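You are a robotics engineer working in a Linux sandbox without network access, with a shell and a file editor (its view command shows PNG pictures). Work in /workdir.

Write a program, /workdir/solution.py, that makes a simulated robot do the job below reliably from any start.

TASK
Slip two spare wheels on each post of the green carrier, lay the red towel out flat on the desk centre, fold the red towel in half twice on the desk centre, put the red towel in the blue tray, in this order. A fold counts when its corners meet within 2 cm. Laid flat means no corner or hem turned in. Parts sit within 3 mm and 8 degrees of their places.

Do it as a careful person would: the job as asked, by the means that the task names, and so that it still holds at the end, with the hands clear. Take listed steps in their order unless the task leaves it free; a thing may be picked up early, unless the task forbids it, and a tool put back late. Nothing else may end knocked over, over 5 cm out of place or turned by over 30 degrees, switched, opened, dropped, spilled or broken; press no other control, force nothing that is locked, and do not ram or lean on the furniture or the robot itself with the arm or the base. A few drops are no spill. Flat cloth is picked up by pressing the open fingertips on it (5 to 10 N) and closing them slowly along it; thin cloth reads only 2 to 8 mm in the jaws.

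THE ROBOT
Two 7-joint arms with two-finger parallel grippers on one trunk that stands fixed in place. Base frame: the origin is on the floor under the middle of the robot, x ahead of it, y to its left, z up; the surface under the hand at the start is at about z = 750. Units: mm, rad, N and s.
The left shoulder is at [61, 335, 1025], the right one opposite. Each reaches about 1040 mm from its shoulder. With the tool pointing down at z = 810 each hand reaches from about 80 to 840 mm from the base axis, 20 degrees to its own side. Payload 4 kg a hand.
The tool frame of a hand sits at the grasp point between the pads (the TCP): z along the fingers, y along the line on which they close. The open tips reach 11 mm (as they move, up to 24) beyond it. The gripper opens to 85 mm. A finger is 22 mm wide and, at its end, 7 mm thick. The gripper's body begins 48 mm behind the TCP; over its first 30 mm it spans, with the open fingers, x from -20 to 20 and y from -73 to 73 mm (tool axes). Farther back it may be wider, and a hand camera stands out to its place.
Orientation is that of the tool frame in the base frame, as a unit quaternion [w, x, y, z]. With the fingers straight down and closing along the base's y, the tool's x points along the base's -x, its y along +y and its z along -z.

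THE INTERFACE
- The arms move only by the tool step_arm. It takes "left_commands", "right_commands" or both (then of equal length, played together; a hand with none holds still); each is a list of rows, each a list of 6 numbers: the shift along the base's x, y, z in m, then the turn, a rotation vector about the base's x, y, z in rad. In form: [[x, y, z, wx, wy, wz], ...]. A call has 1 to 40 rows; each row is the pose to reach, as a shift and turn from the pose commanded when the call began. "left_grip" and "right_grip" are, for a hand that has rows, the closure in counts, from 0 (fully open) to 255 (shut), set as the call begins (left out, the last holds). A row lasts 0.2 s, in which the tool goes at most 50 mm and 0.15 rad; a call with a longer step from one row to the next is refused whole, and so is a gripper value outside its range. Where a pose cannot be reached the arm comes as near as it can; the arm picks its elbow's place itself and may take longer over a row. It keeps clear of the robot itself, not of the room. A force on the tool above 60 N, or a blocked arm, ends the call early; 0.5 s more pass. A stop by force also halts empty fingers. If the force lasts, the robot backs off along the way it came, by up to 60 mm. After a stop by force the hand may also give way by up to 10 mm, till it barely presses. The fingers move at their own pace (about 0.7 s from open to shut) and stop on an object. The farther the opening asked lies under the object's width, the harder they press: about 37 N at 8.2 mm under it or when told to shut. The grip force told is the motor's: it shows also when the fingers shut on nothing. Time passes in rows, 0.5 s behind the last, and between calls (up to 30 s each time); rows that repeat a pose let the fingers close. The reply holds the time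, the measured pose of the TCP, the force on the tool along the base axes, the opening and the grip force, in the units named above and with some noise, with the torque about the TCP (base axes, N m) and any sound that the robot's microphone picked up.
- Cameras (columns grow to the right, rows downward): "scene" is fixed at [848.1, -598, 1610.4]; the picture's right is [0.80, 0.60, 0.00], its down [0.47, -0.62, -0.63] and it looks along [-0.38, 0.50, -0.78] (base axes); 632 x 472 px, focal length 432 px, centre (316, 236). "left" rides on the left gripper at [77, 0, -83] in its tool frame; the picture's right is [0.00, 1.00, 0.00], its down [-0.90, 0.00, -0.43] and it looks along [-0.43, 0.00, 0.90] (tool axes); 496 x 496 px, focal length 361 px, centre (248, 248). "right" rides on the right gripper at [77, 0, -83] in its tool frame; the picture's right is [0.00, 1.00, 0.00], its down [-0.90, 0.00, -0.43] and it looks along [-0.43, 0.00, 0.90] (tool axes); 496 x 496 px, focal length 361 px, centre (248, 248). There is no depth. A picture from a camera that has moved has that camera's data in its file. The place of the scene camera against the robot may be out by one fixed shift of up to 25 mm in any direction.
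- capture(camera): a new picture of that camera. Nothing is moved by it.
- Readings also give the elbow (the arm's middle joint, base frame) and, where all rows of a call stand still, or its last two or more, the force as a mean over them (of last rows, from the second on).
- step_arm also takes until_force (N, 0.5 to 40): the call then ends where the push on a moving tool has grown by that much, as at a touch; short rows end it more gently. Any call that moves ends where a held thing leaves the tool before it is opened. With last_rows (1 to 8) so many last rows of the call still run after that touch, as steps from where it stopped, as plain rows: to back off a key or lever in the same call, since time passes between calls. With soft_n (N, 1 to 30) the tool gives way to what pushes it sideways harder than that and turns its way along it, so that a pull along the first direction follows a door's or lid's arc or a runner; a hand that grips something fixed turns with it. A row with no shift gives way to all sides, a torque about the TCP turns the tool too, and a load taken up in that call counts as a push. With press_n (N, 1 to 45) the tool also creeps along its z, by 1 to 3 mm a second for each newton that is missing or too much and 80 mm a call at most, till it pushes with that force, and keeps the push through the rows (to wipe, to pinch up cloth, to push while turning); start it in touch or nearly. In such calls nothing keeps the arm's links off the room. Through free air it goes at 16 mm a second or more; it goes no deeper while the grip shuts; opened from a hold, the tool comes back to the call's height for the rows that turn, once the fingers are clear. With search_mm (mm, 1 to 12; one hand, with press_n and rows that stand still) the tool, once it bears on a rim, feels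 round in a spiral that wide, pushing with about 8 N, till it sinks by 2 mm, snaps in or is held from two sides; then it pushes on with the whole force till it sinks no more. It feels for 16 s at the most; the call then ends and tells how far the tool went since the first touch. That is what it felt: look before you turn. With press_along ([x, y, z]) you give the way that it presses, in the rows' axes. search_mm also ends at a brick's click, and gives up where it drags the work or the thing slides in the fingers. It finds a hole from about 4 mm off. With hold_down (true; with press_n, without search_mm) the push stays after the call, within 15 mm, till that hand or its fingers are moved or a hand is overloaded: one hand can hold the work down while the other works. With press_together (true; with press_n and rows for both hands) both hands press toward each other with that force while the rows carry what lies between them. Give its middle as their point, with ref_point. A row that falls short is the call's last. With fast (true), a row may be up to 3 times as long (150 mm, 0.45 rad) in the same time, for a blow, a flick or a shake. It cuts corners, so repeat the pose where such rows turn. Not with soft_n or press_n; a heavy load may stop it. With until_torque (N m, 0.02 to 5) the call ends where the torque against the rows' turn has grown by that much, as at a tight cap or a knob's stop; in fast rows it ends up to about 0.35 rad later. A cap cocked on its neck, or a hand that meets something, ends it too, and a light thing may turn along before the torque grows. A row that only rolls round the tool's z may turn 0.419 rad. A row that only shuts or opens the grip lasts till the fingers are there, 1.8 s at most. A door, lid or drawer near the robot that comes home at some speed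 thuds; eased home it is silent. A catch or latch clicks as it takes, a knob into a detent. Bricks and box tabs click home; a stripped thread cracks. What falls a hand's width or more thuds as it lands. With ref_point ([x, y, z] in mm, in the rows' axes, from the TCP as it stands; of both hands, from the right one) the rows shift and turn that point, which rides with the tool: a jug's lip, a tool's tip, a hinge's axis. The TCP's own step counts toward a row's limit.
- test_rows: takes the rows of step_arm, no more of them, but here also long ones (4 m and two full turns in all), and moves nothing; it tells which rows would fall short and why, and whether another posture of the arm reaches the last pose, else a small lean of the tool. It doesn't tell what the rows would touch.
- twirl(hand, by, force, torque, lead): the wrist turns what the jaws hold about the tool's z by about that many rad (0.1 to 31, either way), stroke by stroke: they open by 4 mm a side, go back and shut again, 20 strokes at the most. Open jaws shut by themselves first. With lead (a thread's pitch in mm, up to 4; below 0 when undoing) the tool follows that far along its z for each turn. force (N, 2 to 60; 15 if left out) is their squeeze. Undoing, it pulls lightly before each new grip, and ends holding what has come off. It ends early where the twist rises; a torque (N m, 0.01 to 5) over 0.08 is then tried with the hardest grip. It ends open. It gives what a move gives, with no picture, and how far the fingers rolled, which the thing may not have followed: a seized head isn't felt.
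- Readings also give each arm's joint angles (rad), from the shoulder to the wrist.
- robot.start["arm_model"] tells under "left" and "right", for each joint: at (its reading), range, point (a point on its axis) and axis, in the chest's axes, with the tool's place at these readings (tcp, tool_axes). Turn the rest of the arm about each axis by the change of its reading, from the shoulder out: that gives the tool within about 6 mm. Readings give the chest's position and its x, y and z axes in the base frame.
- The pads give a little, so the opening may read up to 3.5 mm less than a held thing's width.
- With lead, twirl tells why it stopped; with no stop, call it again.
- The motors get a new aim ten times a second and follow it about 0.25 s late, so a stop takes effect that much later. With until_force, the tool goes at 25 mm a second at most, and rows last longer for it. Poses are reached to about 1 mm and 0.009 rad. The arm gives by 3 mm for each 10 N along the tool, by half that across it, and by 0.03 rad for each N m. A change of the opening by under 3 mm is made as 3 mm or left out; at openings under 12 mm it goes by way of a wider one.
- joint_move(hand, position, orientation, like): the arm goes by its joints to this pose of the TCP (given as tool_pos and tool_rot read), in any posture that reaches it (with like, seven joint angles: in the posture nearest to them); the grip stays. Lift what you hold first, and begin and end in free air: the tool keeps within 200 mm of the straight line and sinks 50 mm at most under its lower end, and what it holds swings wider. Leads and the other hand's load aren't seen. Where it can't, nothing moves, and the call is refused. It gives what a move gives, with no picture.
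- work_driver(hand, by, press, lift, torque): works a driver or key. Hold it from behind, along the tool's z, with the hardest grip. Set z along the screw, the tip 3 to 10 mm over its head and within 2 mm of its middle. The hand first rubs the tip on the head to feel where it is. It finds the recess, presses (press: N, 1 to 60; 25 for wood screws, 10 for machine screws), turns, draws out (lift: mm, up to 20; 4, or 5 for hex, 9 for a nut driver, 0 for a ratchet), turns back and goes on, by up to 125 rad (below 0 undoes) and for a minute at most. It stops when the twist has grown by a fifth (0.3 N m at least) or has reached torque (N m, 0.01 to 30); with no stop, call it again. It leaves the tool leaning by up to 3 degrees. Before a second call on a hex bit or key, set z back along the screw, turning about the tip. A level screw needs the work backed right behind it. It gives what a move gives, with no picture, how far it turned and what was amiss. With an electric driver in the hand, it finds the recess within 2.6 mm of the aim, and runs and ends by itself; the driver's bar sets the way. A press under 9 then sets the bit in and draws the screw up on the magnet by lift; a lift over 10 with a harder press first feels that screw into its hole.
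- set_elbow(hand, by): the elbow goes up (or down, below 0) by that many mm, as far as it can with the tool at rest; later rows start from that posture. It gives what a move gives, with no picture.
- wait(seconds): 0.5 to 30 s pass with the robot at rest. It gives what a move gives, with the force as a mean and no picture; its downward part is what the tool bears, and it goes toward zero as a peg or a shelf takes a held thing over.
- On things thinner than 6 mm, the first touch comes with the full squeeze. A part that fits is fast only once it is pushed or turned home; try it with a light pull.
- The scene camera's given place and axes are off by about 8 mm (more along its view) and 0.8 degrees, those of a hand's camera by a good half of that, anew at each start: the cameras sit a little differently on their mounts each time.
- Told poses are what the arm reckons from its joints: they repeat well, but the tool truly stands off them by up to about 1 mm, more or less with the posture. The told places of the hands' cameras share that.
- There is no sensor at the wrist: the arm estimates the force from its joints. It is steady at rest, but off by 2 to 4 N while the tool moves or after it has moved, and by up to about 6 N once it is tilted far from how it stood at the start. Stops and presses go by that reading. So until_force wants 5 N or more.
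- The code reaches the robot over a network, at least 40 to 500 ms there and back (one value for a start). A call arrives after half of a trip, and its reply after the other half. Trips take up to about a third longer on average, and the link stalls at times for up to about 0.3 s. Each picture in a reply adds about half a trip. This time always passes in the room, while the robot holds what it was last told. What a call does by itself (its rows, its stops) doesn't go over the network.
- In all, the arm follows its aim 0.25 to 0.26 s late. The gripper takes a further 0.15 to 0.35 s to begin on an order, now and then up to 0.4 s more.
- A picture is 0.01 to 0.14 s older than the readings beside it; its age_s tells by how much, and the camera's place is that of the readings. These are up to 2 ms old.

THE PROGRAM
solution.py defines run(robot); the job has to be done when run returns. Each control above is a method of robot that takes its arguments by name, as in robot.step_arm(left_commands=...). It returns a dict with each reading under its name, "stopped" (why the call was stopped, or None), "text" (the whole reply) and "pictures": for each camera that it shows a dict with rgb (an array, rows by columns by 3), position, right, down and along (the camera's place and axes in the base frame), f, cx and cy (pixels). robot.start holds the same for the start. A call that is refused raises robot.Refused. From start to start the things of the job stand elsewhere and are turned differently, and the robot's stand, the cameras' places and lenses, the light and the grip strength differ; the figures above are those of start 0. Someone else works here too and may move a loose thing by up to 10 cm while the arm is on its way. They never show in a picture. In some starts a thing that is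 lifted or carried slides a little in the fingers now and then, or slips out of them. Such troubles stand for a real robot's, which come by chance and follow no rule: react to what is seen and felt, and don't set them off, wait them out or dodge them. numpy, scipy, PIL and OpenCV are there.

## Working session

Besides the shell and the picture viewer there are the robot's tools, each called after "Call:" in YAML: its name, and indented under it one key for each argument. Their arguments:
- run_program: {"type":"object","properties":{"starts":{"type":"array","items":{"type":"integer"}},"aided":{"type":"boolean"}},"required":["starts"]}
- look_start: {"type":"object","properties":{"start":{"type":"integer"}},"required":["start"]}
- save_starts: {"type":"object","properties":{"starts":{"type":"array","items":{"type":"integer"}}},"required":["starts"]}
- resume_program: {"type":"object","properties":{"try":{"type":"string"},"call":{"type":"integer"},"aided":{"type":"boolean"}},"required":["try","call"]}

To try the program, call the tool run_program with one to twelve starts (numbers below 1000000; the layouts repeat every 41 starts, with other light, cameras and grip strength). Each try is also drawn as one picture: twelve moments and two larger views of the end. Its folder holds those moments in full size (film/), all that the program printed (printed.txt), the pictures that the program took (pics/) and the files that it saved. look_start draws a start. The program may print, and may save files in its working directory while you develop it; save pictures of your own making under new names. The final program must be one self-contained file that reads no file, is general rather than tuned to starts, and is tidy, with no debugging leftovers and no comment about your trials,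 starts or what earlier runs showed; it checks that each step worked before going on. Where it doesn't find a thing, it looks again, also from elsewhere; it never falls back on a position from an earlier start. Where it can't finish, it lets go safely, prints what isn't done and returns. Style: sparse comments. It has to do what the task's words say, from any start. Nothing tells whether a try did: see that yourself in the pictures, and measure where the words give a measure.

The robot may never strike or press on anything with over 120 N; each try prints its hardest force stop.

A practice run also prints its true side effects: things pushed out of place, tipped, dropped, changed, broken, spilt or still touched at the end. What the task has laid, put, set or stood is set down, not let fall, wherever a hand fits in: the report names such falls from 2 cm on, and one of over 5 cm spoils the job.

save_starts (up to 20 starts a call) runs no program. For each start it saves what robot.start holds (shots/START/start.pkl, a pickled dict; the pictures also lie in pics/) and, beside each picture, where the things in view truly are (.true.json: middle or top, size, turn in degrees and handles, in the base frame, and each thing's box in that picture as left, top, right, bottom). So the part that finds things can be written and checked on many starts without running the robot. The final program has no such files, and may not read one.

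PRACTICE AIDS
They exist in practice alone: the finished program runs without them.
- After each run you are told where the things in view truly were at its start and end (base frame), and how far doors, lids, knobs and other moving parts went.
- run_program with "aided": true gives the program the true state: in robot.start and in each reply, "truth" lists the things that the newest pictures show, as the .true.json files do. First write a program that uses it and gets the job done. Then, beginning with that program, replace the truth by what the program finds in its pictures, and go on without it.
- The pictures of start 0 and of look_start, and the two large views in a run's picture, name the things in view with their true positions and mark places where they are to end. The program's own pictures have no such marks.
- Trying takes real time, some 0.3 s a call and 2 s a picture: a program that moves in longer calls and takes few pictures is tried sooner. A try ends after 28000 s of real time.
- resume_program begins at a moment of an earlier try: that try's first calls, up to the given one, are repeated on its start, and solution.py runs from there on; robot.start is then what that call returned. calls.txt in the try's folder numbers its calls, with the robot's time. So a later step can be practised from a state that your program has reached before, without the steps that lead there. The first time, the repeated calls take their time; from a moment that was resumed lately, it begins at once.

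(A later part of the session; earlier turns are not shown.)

```bash
cd /workdir; cat src/00_head.py src/05_log.py src/10_view.py src/30_cloth.py
```

```text
"""Mounts four wheels on the carrier, then flattens the towel, folds it twice and puts it in the tray."""
import itertools
from collections import namedtuple
from functools import partial

import cv2
import numpy as np
from scipy import ndimage
from scipy.optimize import least_squares
from scipy.spatial.transform import Rotation as Rot

HANDS = ('left', 'right')
SHOULDER = {'left': np.array([61., 335., 1025.]), 'right': np.array([61., -335., 1025.])}
UP = np.array([0., 0., 1.])
DESK = 750.
LENS_AT, LENS_ALONG = np.array([77., 0., -83.]), np.array([-.43, 0., .903])


class GiveUp(Exception):
    """A step could not be finished."""


def unit(v):
    v = np.asarray(v, float)
    return v / np.maximum(np.linalg.norm(v, axis=-1, keepdims=True), 1e-9)


def norm(v):
    return np.linalg.norm(v, axis=-1)


def at(xy, z):
    xy = np.asarray(xy, float)[..., :2]
    return np.concatenate([xy, np.broadcast_to(z, xy.shape[:-1])[..., None]], -1)


def cross2(a, b):
    return a[..., 0] * b[..., 1] - a[..., 1] * b[..., 0]


def left_of(v):
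    return np.stack([-v[..., 1], v[..., 0]], -1)


def heading(v):
    return float(np.degrees(np.arctan2(v[1], v[0])))


def toward(degrees):
    return np.stack([np.cos(np.radians(degrees)), np.sin(np.radians(degrees))], -1)


def between(a, b):
    return float(np.degrees(np.arccos(np.clip(unit(a) @ unit(b), -1, 1))))


def swing(a, b):
    """The shortest rotation that takes direction a to direction b."""
    return Rot.from_rotvec(unit(np.cross(a, b)) * np.radians(between(a, b)))


def tip_length(opening):
    return np.interp(opening, [0, 20, 45, 65, 85], [24, 23.5, 21, 17, 11])


np.set_printoptions(precision=2, suppress=True, linewidth=200)


def LOG(*a):
    import re
    with open('log.txt', 'a') as f:
        print(re.sub(r'(\.\d\d)\d+', r'\1', ' '.join(str(x) for x in a).replace('array', '').replace('np.float64', '')), file=f)


def LOGPIC(rig, view, t, marks=()):
    im = t.plan.warp(view, view.rgb, 753).copy()
    P = lambda p: tuple(np.round(t.plan.cells(p)).astype(int))
    if t.found:
        cv2.polylines(im, [np.round(t.plan.cells(t.outline)).astype(np.int32)], True, (0, 160, 255), 1)
        for k in t.tips():
            cv2.circle(im, P(k.point), int(2 + 10 * k.score), (0, 200, 0), 1)
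    for th in rig.state.get('truth', []):
        if th['name'] == 'red towel':
            for c in th['own_corners']:
                cv2.circle(im, P(np.array(c)), 3, (0, 0, 255), -1)
    for hand, (p, r) in dict(marks).items():
        y = r.apply([0, 18, 0])
        cv2.line(im, P(p - y), P(p + y), (255, 255, 0) if hand == 'left' else (0, 0, 0), 3)
        cv2.line(im, P(p), P(p + r.apply([40, 0, 0])), (255, 255, 0) if hand == 'left' else (0, 0, 0), 1)
    c = np.round(t.plan.cells(t.middle)) if t.found else (420, 420)
    im = cv2.getRectSubPix(im, (540, 540), (float(c[0]), float(c[1])))
    cv2.imwrite('plan_%05d.jpg' % (10 * rig.state['clock']), np.ascontiguousarray(im.transpose(1, 0, 2)[::-1, ::-1, ::-1]))
# ---------------------------------------------------------------- cameras

class View:
    """A picture with its camera's place, corrected by the mount's error (shift in mm, turn in rad)."""

    def __init__(self, picture, error=np.zeros(6)):
        self.rgb = np.ascontiguousarray(np.asarray(picture['rgb'])[..., :3], np.uint8)
        self.f = float(picture['f'])
        self.centre = np.array([picture['cx'], picture['cy']], float) - .5
        axes = np.array([picture['right'], picture['down'], picture['along']], float).T
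        self.told = np.array(picture['position'], float), Rot.from_matrix(axes).as_matrix()
        self.clear = np.ones(self.rgb.shape[:2], np.uint8)
        self.correct(error)

    def correct(self, error):
        place, axes = self.told
        self.place = place + axes @ error[:3]
        self.axes = axes @ Rot.from_rotvec(error[3:]).as_matrix()

    def project(self, points):
        q = (np.asarray(points, float) - self.place) @ self.axes
        return self.centre + self.f * q[..., :2] / np.maximum(q[..., 2:], 1.)

    def rays(self, pixels):
        return unit(at((np.asarray(pixels, float) - self.centre) / self.f, 1.) @ self.axes.T)

    def on_level(self, pixels, z):
        rays = self.rays(pixels)
        return self.place + rays * (z - self.place[2]) / np.minimum(rays[..., 2:], -1e-3)

    def inside(self, pixels, margin=3):
        size = np.array(self.rgb.shape[1::-1])
        return np.all((pixels >= margin) & (pixels <= size - 1 - margin), -1)

    def hide_fingers(self, place, turn, opening):
        gap = opening / 2 - 1.5
        for side in (-1, 1):
            for box in (((-13, 13), (gap, gap + 11), (-30, tip_length(opening) + 2)), ((-21, 21), (gap, gap + 32), (-55, -22)),
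                        ((-21, 21), (0, 75), (-60, -47))):
                corners = place + turn.apply(np.array(list(itertools.product(*box))) * [1, side, 1])
                cv2.fillConvexPoly(self.clear, cv2.convexHull(self.project(corners).clip(-3000, 3000).astype(np.int32)), 0)

    def size_of(self, mm, point):
        return mm * self.f / max((point - self.place) @ self.axes[:, 2], 1.)


def sample(image, pixels):
    return ndimage.map_coordinates(image, [pixels[..., 1], pixels[..., 0]], order=1, mode='nearest', output=float)


def triangulate(places, rays, track):
    across = np.eye(3) - rays[:, :, None] * rays[:, None, :]
    a, b = np.zeros((track.max() + 1, 3, 3)), np.zeros((track.max() + 1, 3))
    np.add.at(a, track, across)
    np.add.at(b, track, np.einsum('nij,nj->ni', across, places))
    return np.linalg.solve(a + 1e-9 * np.eye(3), b[..., None])[..., 0]


class Plan:
    """A square grid on the desk, seen from above."""

    def __init__(self, middle, half, step=1.):
        self.origin, self.step, self.n = np.asarray(middle, float)[:2] - half, step, int(2 * half / step)

    def places(self, cells):
        return self.origin + np.asarray(cells, float) * self.step

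    def cells(self, places):
        return (np.asarray(places, float)[..., :2] - self.origin) / self.step

    def grid(self):
        return self.places(np.stack(np.meshgrid(np.arange(self.n), np.arange(self.n)), -1))

    def warp(self, view, image, z):
        pixels = view.project(at(self.grid(), z)).astype(np.float32)
        return cv2.remap(image, pixels, None, cv2.INTER_LINEAR)


def feature_tracks(views, middle):
    """Rows of (track, view, column, row) for marks on the desk that three or more views share."""
    plan, level, flat, clear = Plan(middle, 300, .75), DESK + 12, [], []
    for view in views:
        grey = np.log(plan.warp(view, view.rgb[..., 1], level).astype(np.float32) + 25)
        flat.append(np.clip(128 + 200 * (cv2.GaussianBlur(grey, (0, 0), 1.2) - cv2.GaussianBlur(grey, (0, 0), 7)), 0, 255).astype(np.uint8))
        clear.append(cv2.erode(plan.warp(view, view.clear, level), np.ones((21, 21))))
    marks = cv2.goodFeaturesToTrack(flat[0], 300, .02, 8, mask=clear[0], blockSize=7)
    if marks is None:
        return np.zeros((0, 4))
    rows, count = [], np.zeros(len(marks))
    for n, view in enumerate(views):
        there, found, _ = cv2.calcOpticalFlowPyrLK(flat[0], flat[n], marks, None, winSize=(17, 17), maxLevel=3)
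        back = cv2.calcOpticalFlowPyrLK(flat[n], flat[0], there, None, winSize=(17, 17), maxLevel=3)[0]
        good = (found[:, 0] > 0) & (norm(back - marks)[:, 0] < .4) & (sample(clear[n], there[:, 0]) > .5)
        for k in np.flatnonzero(good):
            a, b = (cv2.getRectSubPix(im, (15, 15), tuple(map(float, p[k, 0]))) for im, p in ((flat[0], marks), (flat[n], there)))
            if cv2.matchTemplate(a, b, cv2.TM_CCOEFF_NORMED)[0, 0] > .85:
                rows.append((k, n, *view.project(at(plan.places(there[k, 0]), level))))
                count[k] += 1
    return np.array([r for r in rows if count[r[0]] >= 3]).reshape(-1, 4)


def mount_error(views, middle):
    """The error of a hand camera's mount that makes its views agree, or None."""
    rows = feature_tracks(views, middle)

    def misses(error):
        places, rays, seen = np.zeros((len(rows), 3)), np.zeros((len(rows), 3)), np.zeros((len(rows), 2))
        for n, view in enumerate(views):
            view.correct(error)
            places[index == n], rays[index == n] = view.place, view.rays(rows[index == n, 2:])
        points = triangulate(places, rays, track)[track]
        for n, view in enumerate(views):
            seen[index == n] = view.project(points[index == n])
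        return seen - rows[:, 2:]

    error, spread = np.zeros(6), np.array([5, 5, 5, .005, .005, .005])
    for limit in (3., 1.5, 1., 1.):
        if len(set(rows[:, 0])) < 12:
            return None
        track, index = np.unique(rows[:, 0], return_inverse=True)[1], rows[:, 1]
        error = least_squares(lambda e: np.append(misses(e), .4 * e / spread), error, x_scale=spread,
                              loss='cauchy', f_scale=limit / 2).x
        rows = rows[~np.isin(track, track[norm(misses(error)) > limit])]
    return error


# ---------------------------------------------------------------- desk, tray and towel in pictures

HEM, SIDE = 280., 390.
TRAY = np.array([260., 200.])
Tip = namedtuple('Tip', 'index point inward score')
Shape = namedtuple('Shape', 'height sides slack notch area')
FLAT = Shape(3, (HEM, HEM, SIDE, SIDE), 16, 7, 103700)
HALVED = Shape(10, (188, 191, 280, 284), 13, 14, 51000)
STRIP = Shape(10, (133, 136, 390, 397), 13, 14, 50000)
QUARTERED = Shape(18, (132, 144, 193, 198), 12, 12, 25000)
STOWED = Shape(22, (130, 140, 193, 198), 18, 16, 24000)


def disc(radius):
    return cv2.getStructuringElement(cv2.MORPH_ELLIPSE, (2 * int(radius) + 1,) * 2)


def largest_patch(mask):
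    outlines = cv2.findContours(mask.astype(np.uint8), cv2.RETR_EXTERNAL, cv2.CHAIN_APPROX_NONE)[0]
    return max(outlines, key=cv2.contourArea)[:, 0] if outlines else np.zeros((0, 2), np.int32)


def fit_line(points):
    line = cv2.fitLine(np.asarray(points, np.float32), cv2.DIST_HUBER, 0, .01, .01).ravel().astype(float)
    return line[2:], line[:2]


def meet(first, second):
    (p, a), (q, b) = first, second
    return p + a * cross2(q - p, b) / (cross2(a, b) or 1e-9)


def step_edges(view):
    """Places at desk level where the picture turns sharply brighter, and in which direction."""
    grey = cv2.GaussianBlur(np.uint8(100 * np.log(view.rgb.min(2) / 25. + 1)), (0, 0), 1)
    rows, columns = np.nonzero((cv2.Canny(grey, 25, 50, L2gradient=True) > 0) & (cv2.erode(view.clear, disc(4)) > 0))
    pixels, slope = np.stack([columns, rows], 1), np.stack(np.gradient(grey.astype(float))[::-1], -1)[rows, columns]
    places = view.on_level(pixels, DESK)[:, :2]
    return places, left_of(unit(view.on_level(pixels + left_of(unit(slope)), DESK)[:, :2] - places))


def front_edge(views, things):
    """A point on the line before these things on which two views agree, and the direction away from the robot; or None."""
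    edges, best = [step_edges(view) for view in views], (80, None, None)
    for away in toward(np.arange(-50, 50, .4) + heading(things[0])) if len(views) > 1 else ():
        facing = [places[brighter @ away > .94] for places, brighter in edges]
        depths = np.arange(-340, -40, 2.) + min(things @ away)
        votes = np.sort([np.convolve(np.histogram(p @ away, depths)[0], np.ones(3), 'same') for p in facing], 0)[-2]
        if votes.max() > best[0]:
            points = np.concatenate(facing)
            best = votes.max(), points[abs(points @ away - depths[votes.argmax()] - 1) < 6], away
    if best[1] is None:
        return None
    point, along = fit_line(best[1])
    return point, left_of(along) * np.sign(left_of(along) @ best[2])


def spot_tray(view):
    """The tray's middle and long direction, or None unless its four sides are in view."""
    red, green, blue = cv2.split(cv2.GaussianBlur(view.rgb.astype(np.float32), (0, 0), 1))
    mask = cv2.morphologyEx((blue - red > .12 * blue + 4).astype(np.uint8), cv2.MORPH_OPEN, disc(1))
    patches = [view.on_level(outline[:, 0], DESK + 28)[:, :2].astype(np.float32)
               for outline in cv2.findContours(mask, cv2.RETR_EXTERNAL, cv2.CHAIN_APPROX_NONE)[0]
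               if len(outline) > 100 and view.inside(outline[:, 0]).all()]
    for points in patches + [np.concatenate(pair) for pair in itertools.combinations(patches, 2)]:
        middle, (a, b), angle = cv2.minAreaRect(points)
        if np.all(abs([max(a, b), min(a, b)] - TRAY - 5) < 15):
            return np.array(middle), toward(angle + 90 * (a < b))
    return None


def redness(view):
    red, green, blue = cv2.split(cv2.GaussianBlur(view.rgb.astype(np.float32), (0, 0), .6))
    return (red - green) / (red + 12) - .8 * np.maximum(green - blue, 0) / (red + 12)


class Towel:
    """The towel's outline on the desk, counter-clockwise in steps of 2 mm, and its stripes."""

    def __init__(self, view, middle, level=DESK + 3):
        self.plan = plan = Plan(middle, 420, 1.)
        red = plan.warp(view, redness(view), level) > .27
        red = cv2.morphologyEx(red.astype(np.uint8), cv2.MORPH_OPEN, disc(2))
        outline = largest_patch(cv2.morphologyEx(red, cv2.MORPH_CLOSE, disc(17)))
        self.mask = cv2.fillPoly(np.zeros_like(red), [outline], 1) if len(outline) else 0 * red
        self.area = float(self.mask.sum())
        self.found = self.area > 6000
        if not self.found:
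            return
        self.light = plan.warp(view, view.rgb[..., 0], level).astype(np.float32)
        green = plan.warp(view, view.rgb[..., 1], level)
        stripes = (self.mask > red) & (green > 1.5 * np.median(green[red > 0]))
        self.stripes = cv2.morphologyEx(stripes.astype(np.uint8), cv2.MORPH_OPEN, disc(3))
        self.whole = not (cv2.dilate(self.mask, disc(4)) > plan.warp(view, view.clear, level)).any()
        self.middle = plan.places(np.argwhere(self.mask).mean(0)[::-1])
        points = ndimage.gaussian_filter1d(plan.places(outline), 1.5, axis=0, mode='wrap')
        if cross2(points, np.roll(points, -1, 0)).sum() < 0:
            points = points[::-1]
        run = np.append(0, np.cumsum(norm(np.diff(points, axis=0))))
        self.outline = np.stack([np.interp(np.arange(0, run[-1], 2), run, p) for p in points.T], 1)
        self.to_stripe = cv2.distanceTransform(1 - self.stripes, cv2.DIST_L2, 3)

    def value(self, image, places):
        return sample(image, self.plan.cells(places))

    def bend(self, span):
        """By how many degrees the outline turns left within span mm of each of its points."""
        back, ahead = self.outline - np.roll(self.outline, span // 2, 0), np.roll(self.outline, -span // 2, 0) - self.outline
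        return np.degrees(np.arctan2(cross2(back, ahead), (back * ahead).sum(1)))

    def tips(self):
        """The outline's points that may be corners, each with a score of about 1 for a true one."""
        sharp, mid, wide = self.bend(8), self.bend(20), self.bend(44)
        peaks = np.flatnonzero((mid == ndimage.maximum_filter1d(mid, 21, mode='wrap')) & (mid > 22))
        shade = np.hypot(*np.gradient(cv2.GaussianBlur(np.log(self.light + 10), (0, 0), 1.5)))
        tips = []
        for i in peaks:
            point, edges = self.outline[i], unit(self.outline.take([i - 12, i + 12], 0, mode='wrap') - self.outline[i])
            inward = unit(left_of(edges[1] - edges[0]))
            patch = point + (np.arange(14, 46, 4)[:, None, None] * toward(heading(inward) + np.arange(-24, 25, 8))).reshape(-1, 2)
            pointed = np.clip((sharp.take(range(i - 2, i + 3), mode='wrap').max() - 25) / 35, 0, 1)
            square = 2 * np.exp(-((mid[i] - 85) / 30) ** 2) + np.exp(-((wide[i] - 88) / 30) ** 2)
            plain = np.clip((self.value(self.to_stripe, point[None])[0] - 20) / 40, 0, 1)
            smooth = np.clip(1.5 - self.value(shade, patch).mean() / .015, 0, 1)
            tips.append(Tip(i, point, inward, (pointed + square + plain + smooth) / 6))
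        return tips

    def hem_score(self, a, b):
        """How much the outline from tip a to tip b looks like a short hem."""
        way = self.outline.take(range(a.index, b.index + len(self.outline) * (b.index < a.index)), 0, mode='wrap')
        length, gap = 2 * len(way), self.value(self.to_stripe, way)
        return (np.interp(length, [100, 200, 255, 295, 340, 420], [0, .6, 1, 1, .4, 0])
                * np.interp(np.percentile(gap, 5), [3, 15, 50], [.15, .6, 1]))

    def quad(self):
        """The four corners, counter-clockwise, of the straight sides that fit the outline best."""
        corners = cv2.boxPoints(cv2.minAreaRect(self.outline.astype(np.float32))).astype(float)
        if cross2(corners[1] - corners[0], corners[2] - corners[1]) < 0:
            corners = corners[::-1]
        for _ in range(2):
            sides = np.roll(corners, -1, 0) - corners
            nearest = abs(cross2(unit(sides), self.outline[:, None] - corners)).argmin(1)
            if np.bincount(nearest, minlength=4).min() < 10:
                break
            lines = [fit_line(self.outline[nearest == k]) for k in range(4)]
            corners = np.array([meet(lines[k - 1], lines[k]) for k in range(4)])
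        return corners

    def corner_near(self, guess, ahead, back):
        """Where the edges that run from about guess in these two directions meet."""
        lines = []
        for along in (ahead, back):
            offset = self.outline - guess
            on = (abs(offset @ along - 34) < 26) & (abs(cross2(along, offset)) < 16)
            if on.sum() < 8:
                return guess
            point, direction = fit_line(self.outline[on])
            lines.append((point, direction if abs(direction @ along) > .95 else along))
        return meet(*lines)

    def corners(self):
        quad = self.quad()
        return np.array([self.corner_near(quad[k], unit(quad[(k + 1) % 4] - quad[k]), unit(quad[k - 1] - quad[k])) for k in range(4)])

    def has(self, shape):
        """Whether the outline is a full rectangle of this shape."""
        corners = self.corners()
        sides = np.sort(norm(np.roll(corners, -1, 0) - corners))
        notch = max(norm(self.outline - corner).min() for corner in corners)
        LOG('shape', shape.height, sides, notch, self.area)
        return abs(sides - shape.sides).max() <= shape.slack and notch <= shape.notch and self.area >= shape.area
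```

```bash
cd /workdir; cat src/40_rig.py src/50_wheels.py
```

```text
# ---------------------------------------------------------------- arms

FAR, NEAR = 695., 300.
OUTWARD = {'left': 1, 'right': -1}
HAND_BALLS = np.array([[0, 0, 12, 13], [0, 20, 12, 13], [0, -20, 12, 13], [0, 30, -15, 18], [0, -30, -15, 18], [0, 38, -45, 25], [0, -38, -45, 25],
                       [0, 0, -80, 44], [80, 0, -92, 28], [0, 0, -130, 44], [50, 22, -172, 25], [50, -22, -172, 25], [0, 0, -180, 46],
                       [0, 0, -235, 46], [0, 0, -300, 56]], float)


def pointing(side, tilt=0.):
    """Fingers down, the camera toward the heading side, the fingers tilted toward it."""
    return Rot.from_euler('ZYX', [side, -tilt, 180], degrees=True)


def bearing(hand, point):
    return heading(np.asarray(point)[:2] - SHOULDER[hand][:2])


def wrist(place, turn):
    return place - 310 * turn.apply(UP)


def stretch(hand, place, turn):
    return norm(wrist(place, turn) - SHOULDER[hand])


def balls(place, turn):
    """The middles of the balls that stand for a hand."""
    return place[..., None, :] + HAND_BALLS[:, :3] @ np.swapaxes(turn.as_matrix(), -1, -2)


def gap(first, second):
    """The room between two hands, given as balls."""
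    return (norm(first[..., None, :] - second[..., None, :, :]) - HAND_BALLS[:, 3:] - HAND_BALLS[:, 3]).min((-1, -2))


def reaching(hand, tips, turn):
    """The pose with the shut fingertips at a point, leaned as little as the arm's reach allows."""
    leans = np.array(sorted(range(-30, 73, 2), key=abs))
    turns = Rot.from_rotvec(np.radians(leans)[:, None] * at(toward(bearing(hand, tips) - 90), 0)) * turn
    places = tips - turns.apply(24 * UP)
    reach = stretch(hand, places, turns)
    best = np.maximum(np.maximum(reach - FAR + 12, NEAR + 12 - reach), 0).argmin()
    return places[best], turns[best]


def lean_and_side(hand, place, turn):
    """A turn as lean and camera heading, counted so that the camera never swings past the shoulder."""
    lean = swing(-UP, turn.apply(UP))
    side, away = heading((lean.inv() * turn).apply([1, 0, 0])), bearing(hand, wrist(place, turn))
    return np.append(lean.as_rotvec(), np.radians(away + (side - away + 180) % 360 - 180))


def turn_of(lean_and_side):
    return Rot.from_rotvec(lean_and_side[:3]) * pointing(np.degrees(lean_and_side[3]))


def viewpoint(hand, target, distance, side, tilt=25., above=0.):
    """The pose within reach, with about this tilt, that shows the target so many degrees above the picture's middle."""
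    poses, sight = [], Rot.from_euler('y', above, degrees=True).apply(LENS_ALONG)
    for t in range(-15, 81 - int(above), 2):
        turn = pointing(side, t)
        place = target - turn.apply(LENS_AT + distance * sight)
        place = place + turn.apply(sight) * max(0, DESK + 125 - place[2]) / turn.apply(sight)[2]
        reach = stretch(hand, place, turn)
        poses.append((abs(t - tilt) + 5 * max(reach - FAR, NEAR + 20 - reach, 0), place, turn))
    return min(poses, key=lambda p: p[0])[1:]


class Rig:
    """The robot, with moves to absolute poses and corrected cameras."""

    def __init__(self, robot):
        self.robot, self.state = robot, dict(robot.start)
        self.errors = {camera: np.zeros(6) for camera in (*HANDS, 'scene')}

    def call(self, name, **arguments):
        reply = getattr(self.robot, name)(**arguments)
        self.state.update(reply)
        LOG('  stop', self.state['clock'], reply['stopped'][:110]) if reply.get('stopped') else None
        LOG('  SHORT', self.state['clock'], [l[:200] for l in reply['text'].split('\n') if 'reach' in l]) if 'reach' in reply['text'] else None
        return reply

    def place(self, hand):
        return np.array(self.state[hand + '_tool_pos'], float)

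    def turn(self, hand):
        return Rot.from_quat(np.roll(self.state[hand + '_tool_rot'], -1))

    def pose(self, hand):
        return self.place(hand), self.turn(hand)

    def opening(self, hand):
        return float(self.state[hand + '_width'])

    def rows(self, ways, pace, hold):
        rows, last = {hand: [] for hand in ways}, {hand: self.pose(hand) for hand in ways}
        for goals in zip(*ways.values()):
            legs, n = {}, 1
            for hand, (place, turn) in zip(ways, goals):
                a, b = lean_and_side(hand, *last[hand]), lean_and_side(hand, place, turn)
                if abs(b[3] - a[3]) > 5.7:
                    b[3] -= np.sign(b[3] - a[3]) * 2 * np.pi
                legs[hand] = np.append(last[hand][0], a), np.append(place, b)
                n = max(n, norm(place - last[hand][0]) / pace, (norm(b[:3] - a[:3]) + abs(b[3] - a[3])) / .135)
                last[hand] = place, turn
            for hand, (a, b) in legs.items():
                for x in np.linspace(a, b, int(np.ceil(n)) + 1)[1:]:
                    rows[hand].append((x[:3], turn_of(x[3:])))
        return {hand: way + way[-1:] * hold for hand, way in rows.items()}

    def follow(self, ways, pace=40., hold=0, grip=None, **options):
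        """Lead each hand through its list of poses. Returns why the move was stopped, or None."""
        rows, start = self.rows(ways, pace, hold), {hand: self.pose(hand) for hand in ways}
        while any(rows.values()):
            steps = {hand: np.array([[*(p - start[hand][0]) / 1000, *(r * start[hand][1].inv()).as_rotvec()]
                                     for p, r in way[:40]]) for hand, way in rows.items()}
            n = min(np.append(norm(s[:, 3:]) > 2.9, True).argmax() for s in steps.values())
            orders = {hand + '_commands': s[:n].tolist() for hand, s in steps.items()}
            for hand in ways:
                opening = grip.get(hand) if isinstance(grip, dict) else grip
                if opening is not None:
                    orders[hand + '_grip'] = int(np.interp(opening, [0, 45.6, 85.2], [228, 120, 0])) if opening else 255
            stopped = self.call('step_arm', **orders, **options).get('stopped')
            if stopped:
                return stopped
            start, rows = {hand: way[n - 1] for hand, way in rows.items()}, {hand: way[n:] for hand, way in rows.items()}
        return None

    def move(self, goals, **options):
        return self.follow({hand: [pose] for hand, pose in goals.items()}, **options)

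    def room(self, ways):
        """The least room between the hands while they follow these ways."""
        rows = self.rows({hand: ways.get(hand, [self.pose(hand)] * len(next(iter(ways.values())))) for hand in HANDS}, 25., 0)
        return min(gap(balls(*a), balls(*b)) for a, b in zip(*rows.values()))

    def travel(self, goals, **options):
        """Move both hands through free air, together or in the order that keeps them apart."""
        orders = [{hand: [goals[hand]] for hand in HANDS}]
        orders += [{first: [goals[first]] * 2, second: [self.pose(second), goals[second]]} for first, second in (HANDS, HANDS[::-1])]
        return self.follow(max(orders, key=lambda ways: round(min(self.room(ways), 40) / 4)), **options)

    def shift(self, shifts, **options):
        return self.move({hand: (self.place(hand) + by, self.turn(hand)) for hand, by in shifts.items()}, **options)

    def stay(self, hands, **options):
        return self.shift({hand: 0 for hand in hands}, **options)

    def settle(self, goals, within=.8, **options):
        """Move, and correct till the hands are there."""
        for _ in range(4):
            stopped = self.move(goals, hold=1, **options)
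            if stopped or all(norm(self.place(h) - p) < within and (self.turn(h) * r.inv()).magnitude() < .02 for h, (p, r) in goals.items()):
                return stopped
        return None

    def repose(self, hand, place, turn):
        """Go to a pose with the elbow up and the wrist in the middle of its range."""
        base = np.radians(bearing(hand, wrist(place, turn))) * (1 if hand == 'right' else -1)
        try:
            self.call('joint_move', hand=hand, position=place.tolist(), orientation=np.roll(turn.as_quat(), 1).tolist(),
                      like=[float(base), .6, 0., 1.4, 0., 1.2, 0.])
        except self.robot.Refused:
            self.move({hand: (place, turn)})

    def unwind(self):
        """Give the plain posture back to an arm whose joints have drifted toward their ends."""
        for hand in HANDS:
            LOG('joints', hand, np.array(self.state[hand + '_joint angles']))
            if np.any(np.abs(self.state[hand + '_joint angles'])[:5:2] > [1.9, 1.3, 2.2]):
                self.repose(hand, *self.pose(hand))
                LOG('joints anew', hand, np.array(self.state[hand + '_joint angles']))

    def look(self, camera):
        """A picture, taken with the camera at rest."""
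        for _ in range(5):
            before = self.pose(camera) if camera in HANDS else None
            picture = self.call('capture', camera=camera)['pictures'][camera]
            if before is None or (norm(self.place(camera) - before[0]) < .45 and (self.turn(camera) * before[1].inv()).magnitude() < .004):
                break
        view = View(picture, self.errors[camera])
        if camera in HANDS:
            view.hide_fingers(*self.pose(camera), self.opening(camera))
        LOG('  look', camera, self.state['clock'], [(t['own_corners'], t['lies_open'], t['top_z']) for t in self.state.get('truth', []) if t['name'] == 'red towel'])
        return view

    def look_from(self, hand, pose, **options):
        self.move({hand: pose}, hold=2, **options)
        return self.look(hand)

    def calibrate(self, hand, middle):
        away, views = bearing(hand, middle), []
        for distance, side, tilt, aside in ((380, 0, 25, 0), (300, -65, 25, -40), (260, 0, 25, -90), (260, 0, 5, 0),
                                            (260, 0, 45, 0), (260, 0, 25, 90), (300, 65, 25, 40)):
            pose = viewpoint(hand, middle + at(aside * toward(away + 90), 0), distance, away + side, tilt)
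            if stretch(hand, *pose) < FAR + 15:
                views.append(self.look_from(hand, pose))
        error = mount_error(views, middle) if len(views) > 2 else None
        if error is not None:
            self.errors[hand] = error
        LOG('calibrated', hand, len(views), self.errors[hand][:3], np.degrees(self.errors[hand][3:]))


def parking(hand):
    return np.array([430., 480. * OUTWARD[hand], 1080.]), pointing(20 * OUTWARD[hand], 10)


# ---------------------------------------------------------------- wheels onto the posts

WHEEL_OPENING = 64.
HAND_BOXES = np.array([[[-11, 30, -22], [11, 41, 19]], [[-20, 30, -48], [20, 68, -22]], [[-38, 0, -120], [100, 73, -48]]])


class Mounting:
    hand = 'right'

    def __init__(self, rig):
        self.rig, self.carrier, self.middle = rig, None, None

    def locate(self):
        """Find the carrier, and calibrate the camera on the things round it."""
        rig = self.rig
        pictures = rig.robot.start['pictures']
        views = (View(pictures[camera]) for camera in ('right', 'scene', 'left') if camera in pictures)
        sweep = (rig.look_from(self.hand, viewpoint(self.hand, at(SHOULDER[self.hand][:2] + 520 * toward(a), DESK), 480, a))
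                 for a in (0, -35, -70, 25))
        for view in itertools.chain(views, sweep):
            self.carrier = spot_carrier(view)
            if self.carrier:
                break
        else:
            raise GiveUp('the carrier was not found')
        near = [w.top for w in spot_wheels(view) if norm(w.top - self.carrier.top) < 280]
        self.middle = at(np.mean([self.carrier.top, *near], 0), DESK + 12)
        rig.repose(self.hand, *viewpoint(self.hand, self.middle, 380, bearing(self.hand, self.middle)))
        rig.calibrate(self.hand, self.middle)

    def overviews(self):
        away = bearing(self.hand, self.middle)
        for distance, aside in ((380, 0), (480, 0), (420, 160), (420, -160)):
            target = self.middle + at(aside * toward(away + 90) + (distance - 380) * -.5 * toward(away), 0)
            yield self.rig.look_from(self.hand, viewpoint(self.hand, target, distance, away))

    def loose_wheels(self, view):
        wheels = [w.refined([view]) for w in spot_wheels(view)]
        return [w for w in wheels if w and abs(w.top[2] - DESK - 30) < 22 and w.has_bore(view)
                and all(norm((w.top - self.carrier.on_post(post, 24))[:2]) > 20 for post in (0, 1))]

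    def see_carrier(self):
        """Measure the carrier and count its wheels from above, wherever it stands now."""
        known = self.carrier
        for distance, aside in ((250, 0), (250, 25), (400, 0), (250, 0), (260, -25), (480, 0), (250, 0), (230, 15)):
            target = known.top + aside * known.across
            view = self.rig.look_from(self.hand, viewpoint(self.hand, target, distance, bearing(self.hand, target), 8, 17))
            spotted = spot_carrier(view, known)
            guesses = [known, spotted] if spotted else [known]
            if spotted and norm(spotted.top - known.top) > 12:
                guesses.reverse()
            found = next((c for guess in guesses for c in [guess.counted(view).refined([view])] if c), None)
            LOG('carrier', found and (found.load, found.top, found.axis, heading(found.along)), spotted and spotted.top)
            if found and distance < 300 and norm(found.top - target) < 40:
                self.carrier = found
                return
            known = found or spotted or known
        raise GiveUp('the carrier could not be seen clearly')

    def lean(self):
        """How far the fingers must tilt for the hand to reach both posts."""
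        def reach(tilt):
            return max(stretch(self.hand, top, swing(UP, self.carrier.axis) * pointing(bearing(self.hand, top), tilt))
                       for top in (self.carrier.on_post(post, 100) for post in (0, 1)))
        return next((tilt for tilt in range(0, 30, 3) if reach(tilt) < FAR - 15), 30)

    def grasp(self, wheel, others):
        """The pose for taking a wheel that leaves most room beside the fingers, and that room."""
        carrier, lean, away = self.carrier, self.lean(), bearing(self.hand, wheel.top)
        things = [w.circle(TYRE) for w in others] + [carrier.on_post(p, h)[None] for p in (0, 1) for h in range(0, 61, 6)]
        things += [carrier.upper_wheel(p).circle(TYRE) - d * UP for p in np.flatnonzero(carrier.load) for d in (0, 12, 24)]
        things += [np.linspace(a, b, 20) for a, b in itertools.combinations(carrier.corners()[::2], 2)]
        things, options = np.concatenate(things), []
        for side in range(-90, 91, 10):
            turn = swing(UP, wheel.axis) * pointing(away + side, lean)
            place = wheel.top - wheel.axis * (10 - 8 * np.sin(np.radians(lean))) - turn.apply(12 * UP)
            local = turn.inv().apply(things - place)
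            local[:, 1] = abs(local[:, 1])
            room = norm(np.maximum(np.maximum(HAND_BOXES[:, :1] - local, local - HAND_BOXES[:, 1:]), 0)).min()
            reach = stretch(self.hand, place, turn)
            options.append((min(room, 9) - abs(side) / 60 - max(reach - FAR, NEAR - reach, 0) / 5, place, turn))
        return max(options, key=lambda o: o[0])

    def pick(self):
        """Take a loose wheel. Returns it in the tool's frame, or None."""
        rig, hand = self.rig, self.hand
        wheels = next((found for view in self.overviews() for found in [self.loose_wheels(view)] if found), None)
        if not wheels:
            raise GiveUp('no loose wheel was found')
        wheel = max(wheels, key=lambda w: self.grasp(w, [o for o in wheels if o is not w])[0] - norm(w.top - self.carrier.top) / 100)
        others = [Wheel(at(w.top, DESK + 31), w.axis) for w in wheels if w is not wheel]
        first = rig.look_from(hand, viewpoint(hand, wheel.top, 210, bearing(hand, wheel.top)), grip=WHEEL_OPENING)
        wheel = next((w for w in self.loose_wheels(first) if norm((w.top - wheel.top)[:2]) < 15), None)
        if not wheel:
            return None
        _, place, turn = self.grasp(wheel, others)
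        rig.settle({hand: (place + 62 * wheel.axis, turn)})
        second = rig.look(hand)
        seen = wheel.refined([second])
        if not seen or norm(seen.top - wheel.top) > 7:
            return None
        wheel = seen.refined([first, second]) or seen
        _, place, turn = self.grasp(wheel, others)
        rig.settle({hand: (place + 30 * wheel.axis, turn)}, pace=20)
        seen = wheel.refined([rig.look(hand)])
        LOG('wheel', wheel.top, wheel.tilt, seen and (seen.top - wheel.top), 'lean', self.lean())
        if seen and norm(seen.top - wheel.top) < 4 and not rig.move({hand: (place, turn)}, pace=5, until_force=12):
            rig.stay([hand], grip=0)
            LOG('grip', rig.opening(hand))
            if 44 < rig.opening(hand) < 53:
                held = Wheel(rig.turn(hand).inv().apply(wheel.top - rig.place(hand)), rig.turn(hand).inv().apply(wheel.axis))
                rig.shift({hand: 15 * wheel.axis}, pace=8)
                rig.shift({hand: 85 * UP}, pace=25)
                return held
            rig.stay([hand], grip=WHEEL_OPENING)
        rig.shift({hand: 70 * wheel.axis}, pace=20)
        return None

    def in_hand(self, held, view):
        """How the wheel sits in the fingers now, or None if it is gone."""
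        place, turn = self.rig.pose(self.hand)
        if self.rig.opening(self.hand) < 20:
            return None
        guess = Wheel(place + turn.apply(held.top), turn.apply(held.axis))
        for wheel in [guess] + [w for w in spot_wheels(view, guess.top[2]) if norm(w.top - guess.top) < 35]:
            seen = wheel.refined([view])
            if seen:
                return Wheel(turn.inv().apply(seen.top - place), turn.inv().apply(seen.axis))
        return None

    def over_post(self, held, height):
        """The pose that has the held wheel's upper face on the post's axis at this height."""
        top = self.carrier.on_post(np.argmin(self.carrier.load), height + LIP)
        turn = pointing(bearing(self.hand, top), self.lean())
        turn = swing(turn.apply(held.axis), self.carrier.axis) * turn
        return top - turn.apply(held.top), turn

    def line_up(self, held):
        """Bring the wheel just over the post. Returns how it is held, or None if it was lost."""
        rig, hand = self.rig, self.hand
        for _ in range(4):
            self.see_carrier()
            for gap in (25, 7, 7):
                if rig.opening(hand) < 20:
                    return None
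                rig.settle({hand: self.over_post(held, POST_HIGH + WHEEL_HIGH + gap)}, within=.5, pace=25 if gap > 10 else 8)
                view, before = rig.look(hand), held
                held = self.in_hand(held, view)
                LOG('held', gap, held and (held.top, held.axis, held.top - before.top))
                if not held:
                    return None
                if not self.carrier.stands(view):
                    LOG('carrier moved')
                    break
                if gap < 10 and norm(held.top - before.top) < 1 and between(held.axis, before.axis) < 2:
                    return held
            rig.shift({hand: 25 * UP})
        return held

    def slip_on(self, held):
        """Lower the wheel along the post and let go. Returns False if it did not find the post."""
        rig, hand, axis = self.rig, self.hand, self.carrier.axis
        seat, turn = self.over_post(held, WHEEL_HIGH * (min(self.carrier.load) + 1))
        start = rig.place(hand)
        rig.move({hand: (seat - 3 * axis, turn)}, pace=5, until_force=9)
        LOG('down', (rig.place(hand) - seat) @ axis, rig.state['right_ft_force'], rig.state['stopped'])
        if (rig.place(hand) - seat) @ axis > 3:
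            rig.stay([hand], press_n=10, search_mm=4, press_along=(-axis).tolist(), hold=3)
            LOG('search', (rig.place(hand) - seat) @ axis, rig.state['text'][-300:])
        if (start - rig.place(hand)) @ axis < 20 and rig.opening(hand) > 20:
            rig.shift({hand: 30 * axis}, pace=10)
            return False
        if (rig.place(hand) - seat) @ axis > 3:
            rig.move({hand: (rig.place(hand) - ((rig.place(hand) - seat) @ axis + 3) * axis, turn)}, pace=5, until_force=14, soft_n=5)
        rig.stay([hand], grip=WHEEL_OPENING)
        rig.shift({hand: 85 * axis}, pace=15)
        return True

    def run(self):
        self.locate()
        for _ in range(14):
            self.see_carrier()
            if self.carrier.load == (2, 2):
                return
            held = self.pick()
            for _ in range(4):
                held = held and self.line_up(held)
                if not held or self.slip_on(held):
                    break
        raise GiveUp('not all four wheels are on the posts')
```

```bash
cd /workdir; cat dev/r_stow.py dev/r_cycle.py dev/r_wheels.py dev/sum.py; ls runs | tail -15; ls runs/049_start5 | head -30
```

```text
P = dict(a=32, b=58, aim=33, skew=3, shift=11, fore=13, over=47, back=50)
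VARIANTS = [dict(), dict(side=25), dict(roll=25), dict(a=20, b=48), dict(a=58, b=32, turn=90), dict(side=25, rear=18), dict(iron=10), dict(a=45, b=45, turn=-45)]


def corners_now(rig, cam=None):
    if cam:
        rig.call('capture', camera=cam)
    return next((np.array(t['own_corners']) for t in rig.state['truth'] if t['name'] == 'red towel'), np.zeros((4, 3)))


def trial(self, along, aside, order, V):
    import json
    V = {**dict(a=32, b=58, side=0, rear=0, roll=0, turn=0, iron=5, w=76), **V}
    rig, hand, (tray, lengthwise) = self.rig, self.bearer, self.desk.tray
    out = dict(V=V, cross=bool(self.crosswise), st={})

    def note(tag, cam, frame):
        C = corners_now(rig, cam)[order]
        out['st'][tag] = np.round(np.c_[(C[:, :2] - self.tips(hand)[:2]) @ np.array(frame).T, C[:, 2] - 750], 1).tolist() + [[rig.opening(hand), round(self.tips(hand)[2] - 750, 1), 0]]
        return C

    C = note('start', 'scene', (along, aside))
    corner = (C[:, :2] @ along).max() * along + (C[:, :2] @ aside).max() * aside
    point = corner - V['a'] * along - V['b'] * aside
    sign = cross2(along, aside)
    side = heading(along) + sign * V['turn'] * (-1 if self.crosswise and V['turn'] == 90 else 1)
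    if not self.pinch({hand: (point, reaching(hand, at(point, 760), pointing(side))[1])}, V['w'], 11):
        LOG('sample', json.dumps(out))
        return along, aside
    note('pinched', hand, (along, aside))
    spin = heading(lengthwise) - heading(aside if self.crosswise else along)
    size = (140, 190) if self.crosswise else (196, 140)
    along, aside = toward(heading(along) + spin), toward(heading(aside) + spin)
    offset, turn = (size[0] / 2 - V['a']) * along + (size[1] / 2 - V['b']) * aside, pointing(side + spin)
    slide = V['side'] * aside + V['rear'] * along
    goal = tray + offset + slide / 2
    for k, (origin, pace, steps) in enumerate(((point, 25, ((15, 60), (58, 116), (97, 250))), (goal, 25, ((160, 250),)),
                                (goal, 15, ((160, 194), (136, 151), (78, 107), (39, 70), (10, 62), (0, 56))))):
        self.carry({hand: [(at(origin - back * unit(offset), DESK + z), leaning(aside, V['roll'] * (k > 0)) * turn) for back, z in steps]}, pace)
        if k == 2:
            note('down', hand, (along, aside))
    self.carry({hand: [(at(goal - slide * .8, DESK + 32), leaning(aside, V['roll']) * turn), (at(goal - slide, DESK + 28), turn)]}, 6)
    rig.shift({hand: -12 * UP}, pace=6, until_force=8)
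    press = {**PRESS, 'press_n': V['iron']}
    rig.stay([hand], hold=4, **press)
    note('pressed', hand, (along, aside))
    for width in np.arange(V['w'] - 48, V['w'] + 1, 12):
        rig.stay([hand], hold=2, grip=width, **press)
    note('ironed', hand, (along, aside))
    self.let_go([hand], V['w'])
    view = self.overhead(tray, 420, hand=hand)
    C = note('laid', None, (along, aside))
    LOG('sample', json.dumps(out))
    towel = Towel(view, tray, DESK + 22)
    LOGPIC(rig, view, towel)
    if norm(C[:, None, :2] - C[:, :2]).max() > 45:
        return None
    a = toward(cv2.minAreaRect(towel.outline.astype(np.float32))[2] + np.arange(4) * 90)
    return a[(a @ along).argmax()], a[(a @ aside).argmax()]


def run(robot):
    import os
    rng = np.random.default_rng(int.from_bytes(os.urandom(4), 'little'))
    rig = Rig(robot)
    rig.repose('left', *parking('left'))
    m = Mounting(rig)
    try:
        m.locate()
        m.see_carrier()
        self = Laundry(rig, m.carrier)
        self.survey()
        while rig.state['clock'] < 430:
            self.plan_folds()
            towel = self.folded(self.first_fold, self.spread(), STRIP if self.crosswise else HALVED)
            towel = towel and self.folded(self.second_fold, towel, QUARTERED)
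            if towel:
                frame, order = self.frame(towel)[2:], np.argsort(corners_now(rig)[:, 2])
                for k in rng.permutation(len(VARIANTS))[:6]:
                    frame = trial(self, *frame, order, VARIANTS[k])
                    if frame is None or rig.state['clock'] > 640:
                        break
    except GiveUp as e:
        print('Not done:', e)
    print('END', rig.state['clock'])
P = {}


def run(robot):
    import os
    rng = np.random.default_rng(int.from_bytes(os.urandom(4), 'little'))
    rig = Rig(robot)
    rig.repose('left', *parking('left'))
    m = Mounting(rig)
    try:
        m.locate()
        m.see_carrier()
        self = Laundry(rig, m.carrier)
        self.survey()
        for _ in range(2):
            P.update(a=32, b=int(rng.choice([56, 62])), aim=33, skew=3, shift=11, fore=13, over=47, in0=25, in1=16, aim1=20)
            LOG('verdict', P['b'])
            self.find_tray()
            self.bearer = min(HANDS, key=lambda hand: norm(self.desk.tray[0] - SHOULDER[hand][:2]))
            towel = self.folded(self.first_fold, self.spread(), HALVED)
            towel = towel and self.folded(self.second_fold, towel, QUARTERED)
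            LOG('verdict', bool(towel and self.stow(towel) and self.in_tray()))
    except GiveUp as e:
        print('Not done:', e)
    print('END', rig.state['clock'])
def run(robot):
    rig = Rig(robot)
    rig.repose('left', *parking('left'))
    m = Mounting(rig)
    try:
        m.run()
    except GiveUp as e:
        print('Not done:', e)
    print('END', m.carrier.load, rig.state['clock'])
import sys,re,ast,numpy as np
np.set_printoptions(precision=0,suppress=True,linewidth=220)
run=sys.argv[1]
num=lambda l:[float(x) for x in re.findall(r'-?\d+\.?\d*',l)]
I=lambda a:np.round(a).astype(int).tolist()
for s in sys.argv[2:]:
    last=None; rounds=0; o=None; out=[]; jaws=''; seen=[]
    for l in open(f'/workdir/runs/{run}_start{s}/log.txt'):
        l=l.rstrip()
        if l.startswith('  look'):
            t=ast.literal_eval(l[l.index('['):])
            if t: last=np.array(t[0][0],float)
        elif l.startswith('tray') and 'desk' in l: hd=np.radians(num(l[l.index('desk'):])[0]); A=np.array([[np.cos(hd),np.sin(hd)],[-np.sin(hd),np.cos(hd)]])
        elif l.startswith('choose'): rounds+=1
        elif l.startswith('matched'):
            P=last[:,:2]@A.T; k=np.argsort(P[:,0]); n,f=k[:2],k[2:]; f=f[np.argsort(-P[f,1])]; n=n[np.argsort(P[n,1])]; o=np.r_[f,n]
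            out.append(f'\n  rounds {rounds}'); rounds=0
        elif l.startswith('pinched'): jaws=' '.join('%.0f'%x for x in num(l))
        elif l.startswith('fold1 seen'): seen=' seen-true '+str(I(np.reshape(num(l)[1:],(2,2))-last[o][:2,:2]))
        elif l.startswith('fold2 seen'):
            v=num(l)[1:]; T=np.reshape(v[2:],(2,3)); T=T[(T[:,:2]@A[0]).argmax()]; C=last[o]; k=np.argsort(C[:,2])[:2]; k=k[C[k,2].argmax()]
            seen=' seen-true '+str(I(np.array(v[:2])-C[k,:2]))
        elif 'SHORT' in l: out.append('\n'+l[:150])
        elif l.startswith('verdict'): out.append('\n   '+l[:150])
        elif re.match('first_fold|second_fold|stow',l):
            C=last[o]; R=(C[:,:2]-C[0,:2])@A.T; D=np.linalg.norm(R[:,None]-R,axis=2); name,ok=l.split()[:2]; v=num(l)
            if ok!='True': out.append(f'\n   {name} {ok} jaws {jaws}')
            elif name=='first_fold':
                a=(C[0]-C[1])[:2]; a/=np.linalg.norm(a); M=np.array([[a[1],-a[0]],a]).T
                out.append(f'\n   f1 L {I((C[3]-C[0])[:2]@M)} R {I((C[2]-C[1])[:2]@M)} jaws {jaws}{seen} dims {I(v[8:12])}')
            else:
                x=f'{seen} flaps {I((C[:,:2]-T[:2])@A.T)}' if name!='stow' else f' {I(R)}'
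                out.append(f'\n   {name[:4]} MAX {D.max():.0f} jaws {jaws}{x} z {I(C[:,2]-750)} dims {I(v[8:12])}')
    print('==',s,''.join(out), f'\n  rounds {rounds} unfinished' if rounds else '')
047_start26
047_start5
048_start26
049_start26
049_start30
049_start31
049_start32
049_start33
049_start34
049_start35
049_start36
049_start37
049_start38
049_start46
049_start5
calls.txt
film
film.png
log.txt
pics
plan_00517.jpg
plan_01143.jpg
plan_01464.jpg
plan_02113.jpg
plan_02731.jpg
plan_03416.jpg
plan_03772.jpg
plan_04101.jpg
plan_04780.jpg
plan_05348.jpg
plan_05847.jpg
printed.txt
solution.py
```

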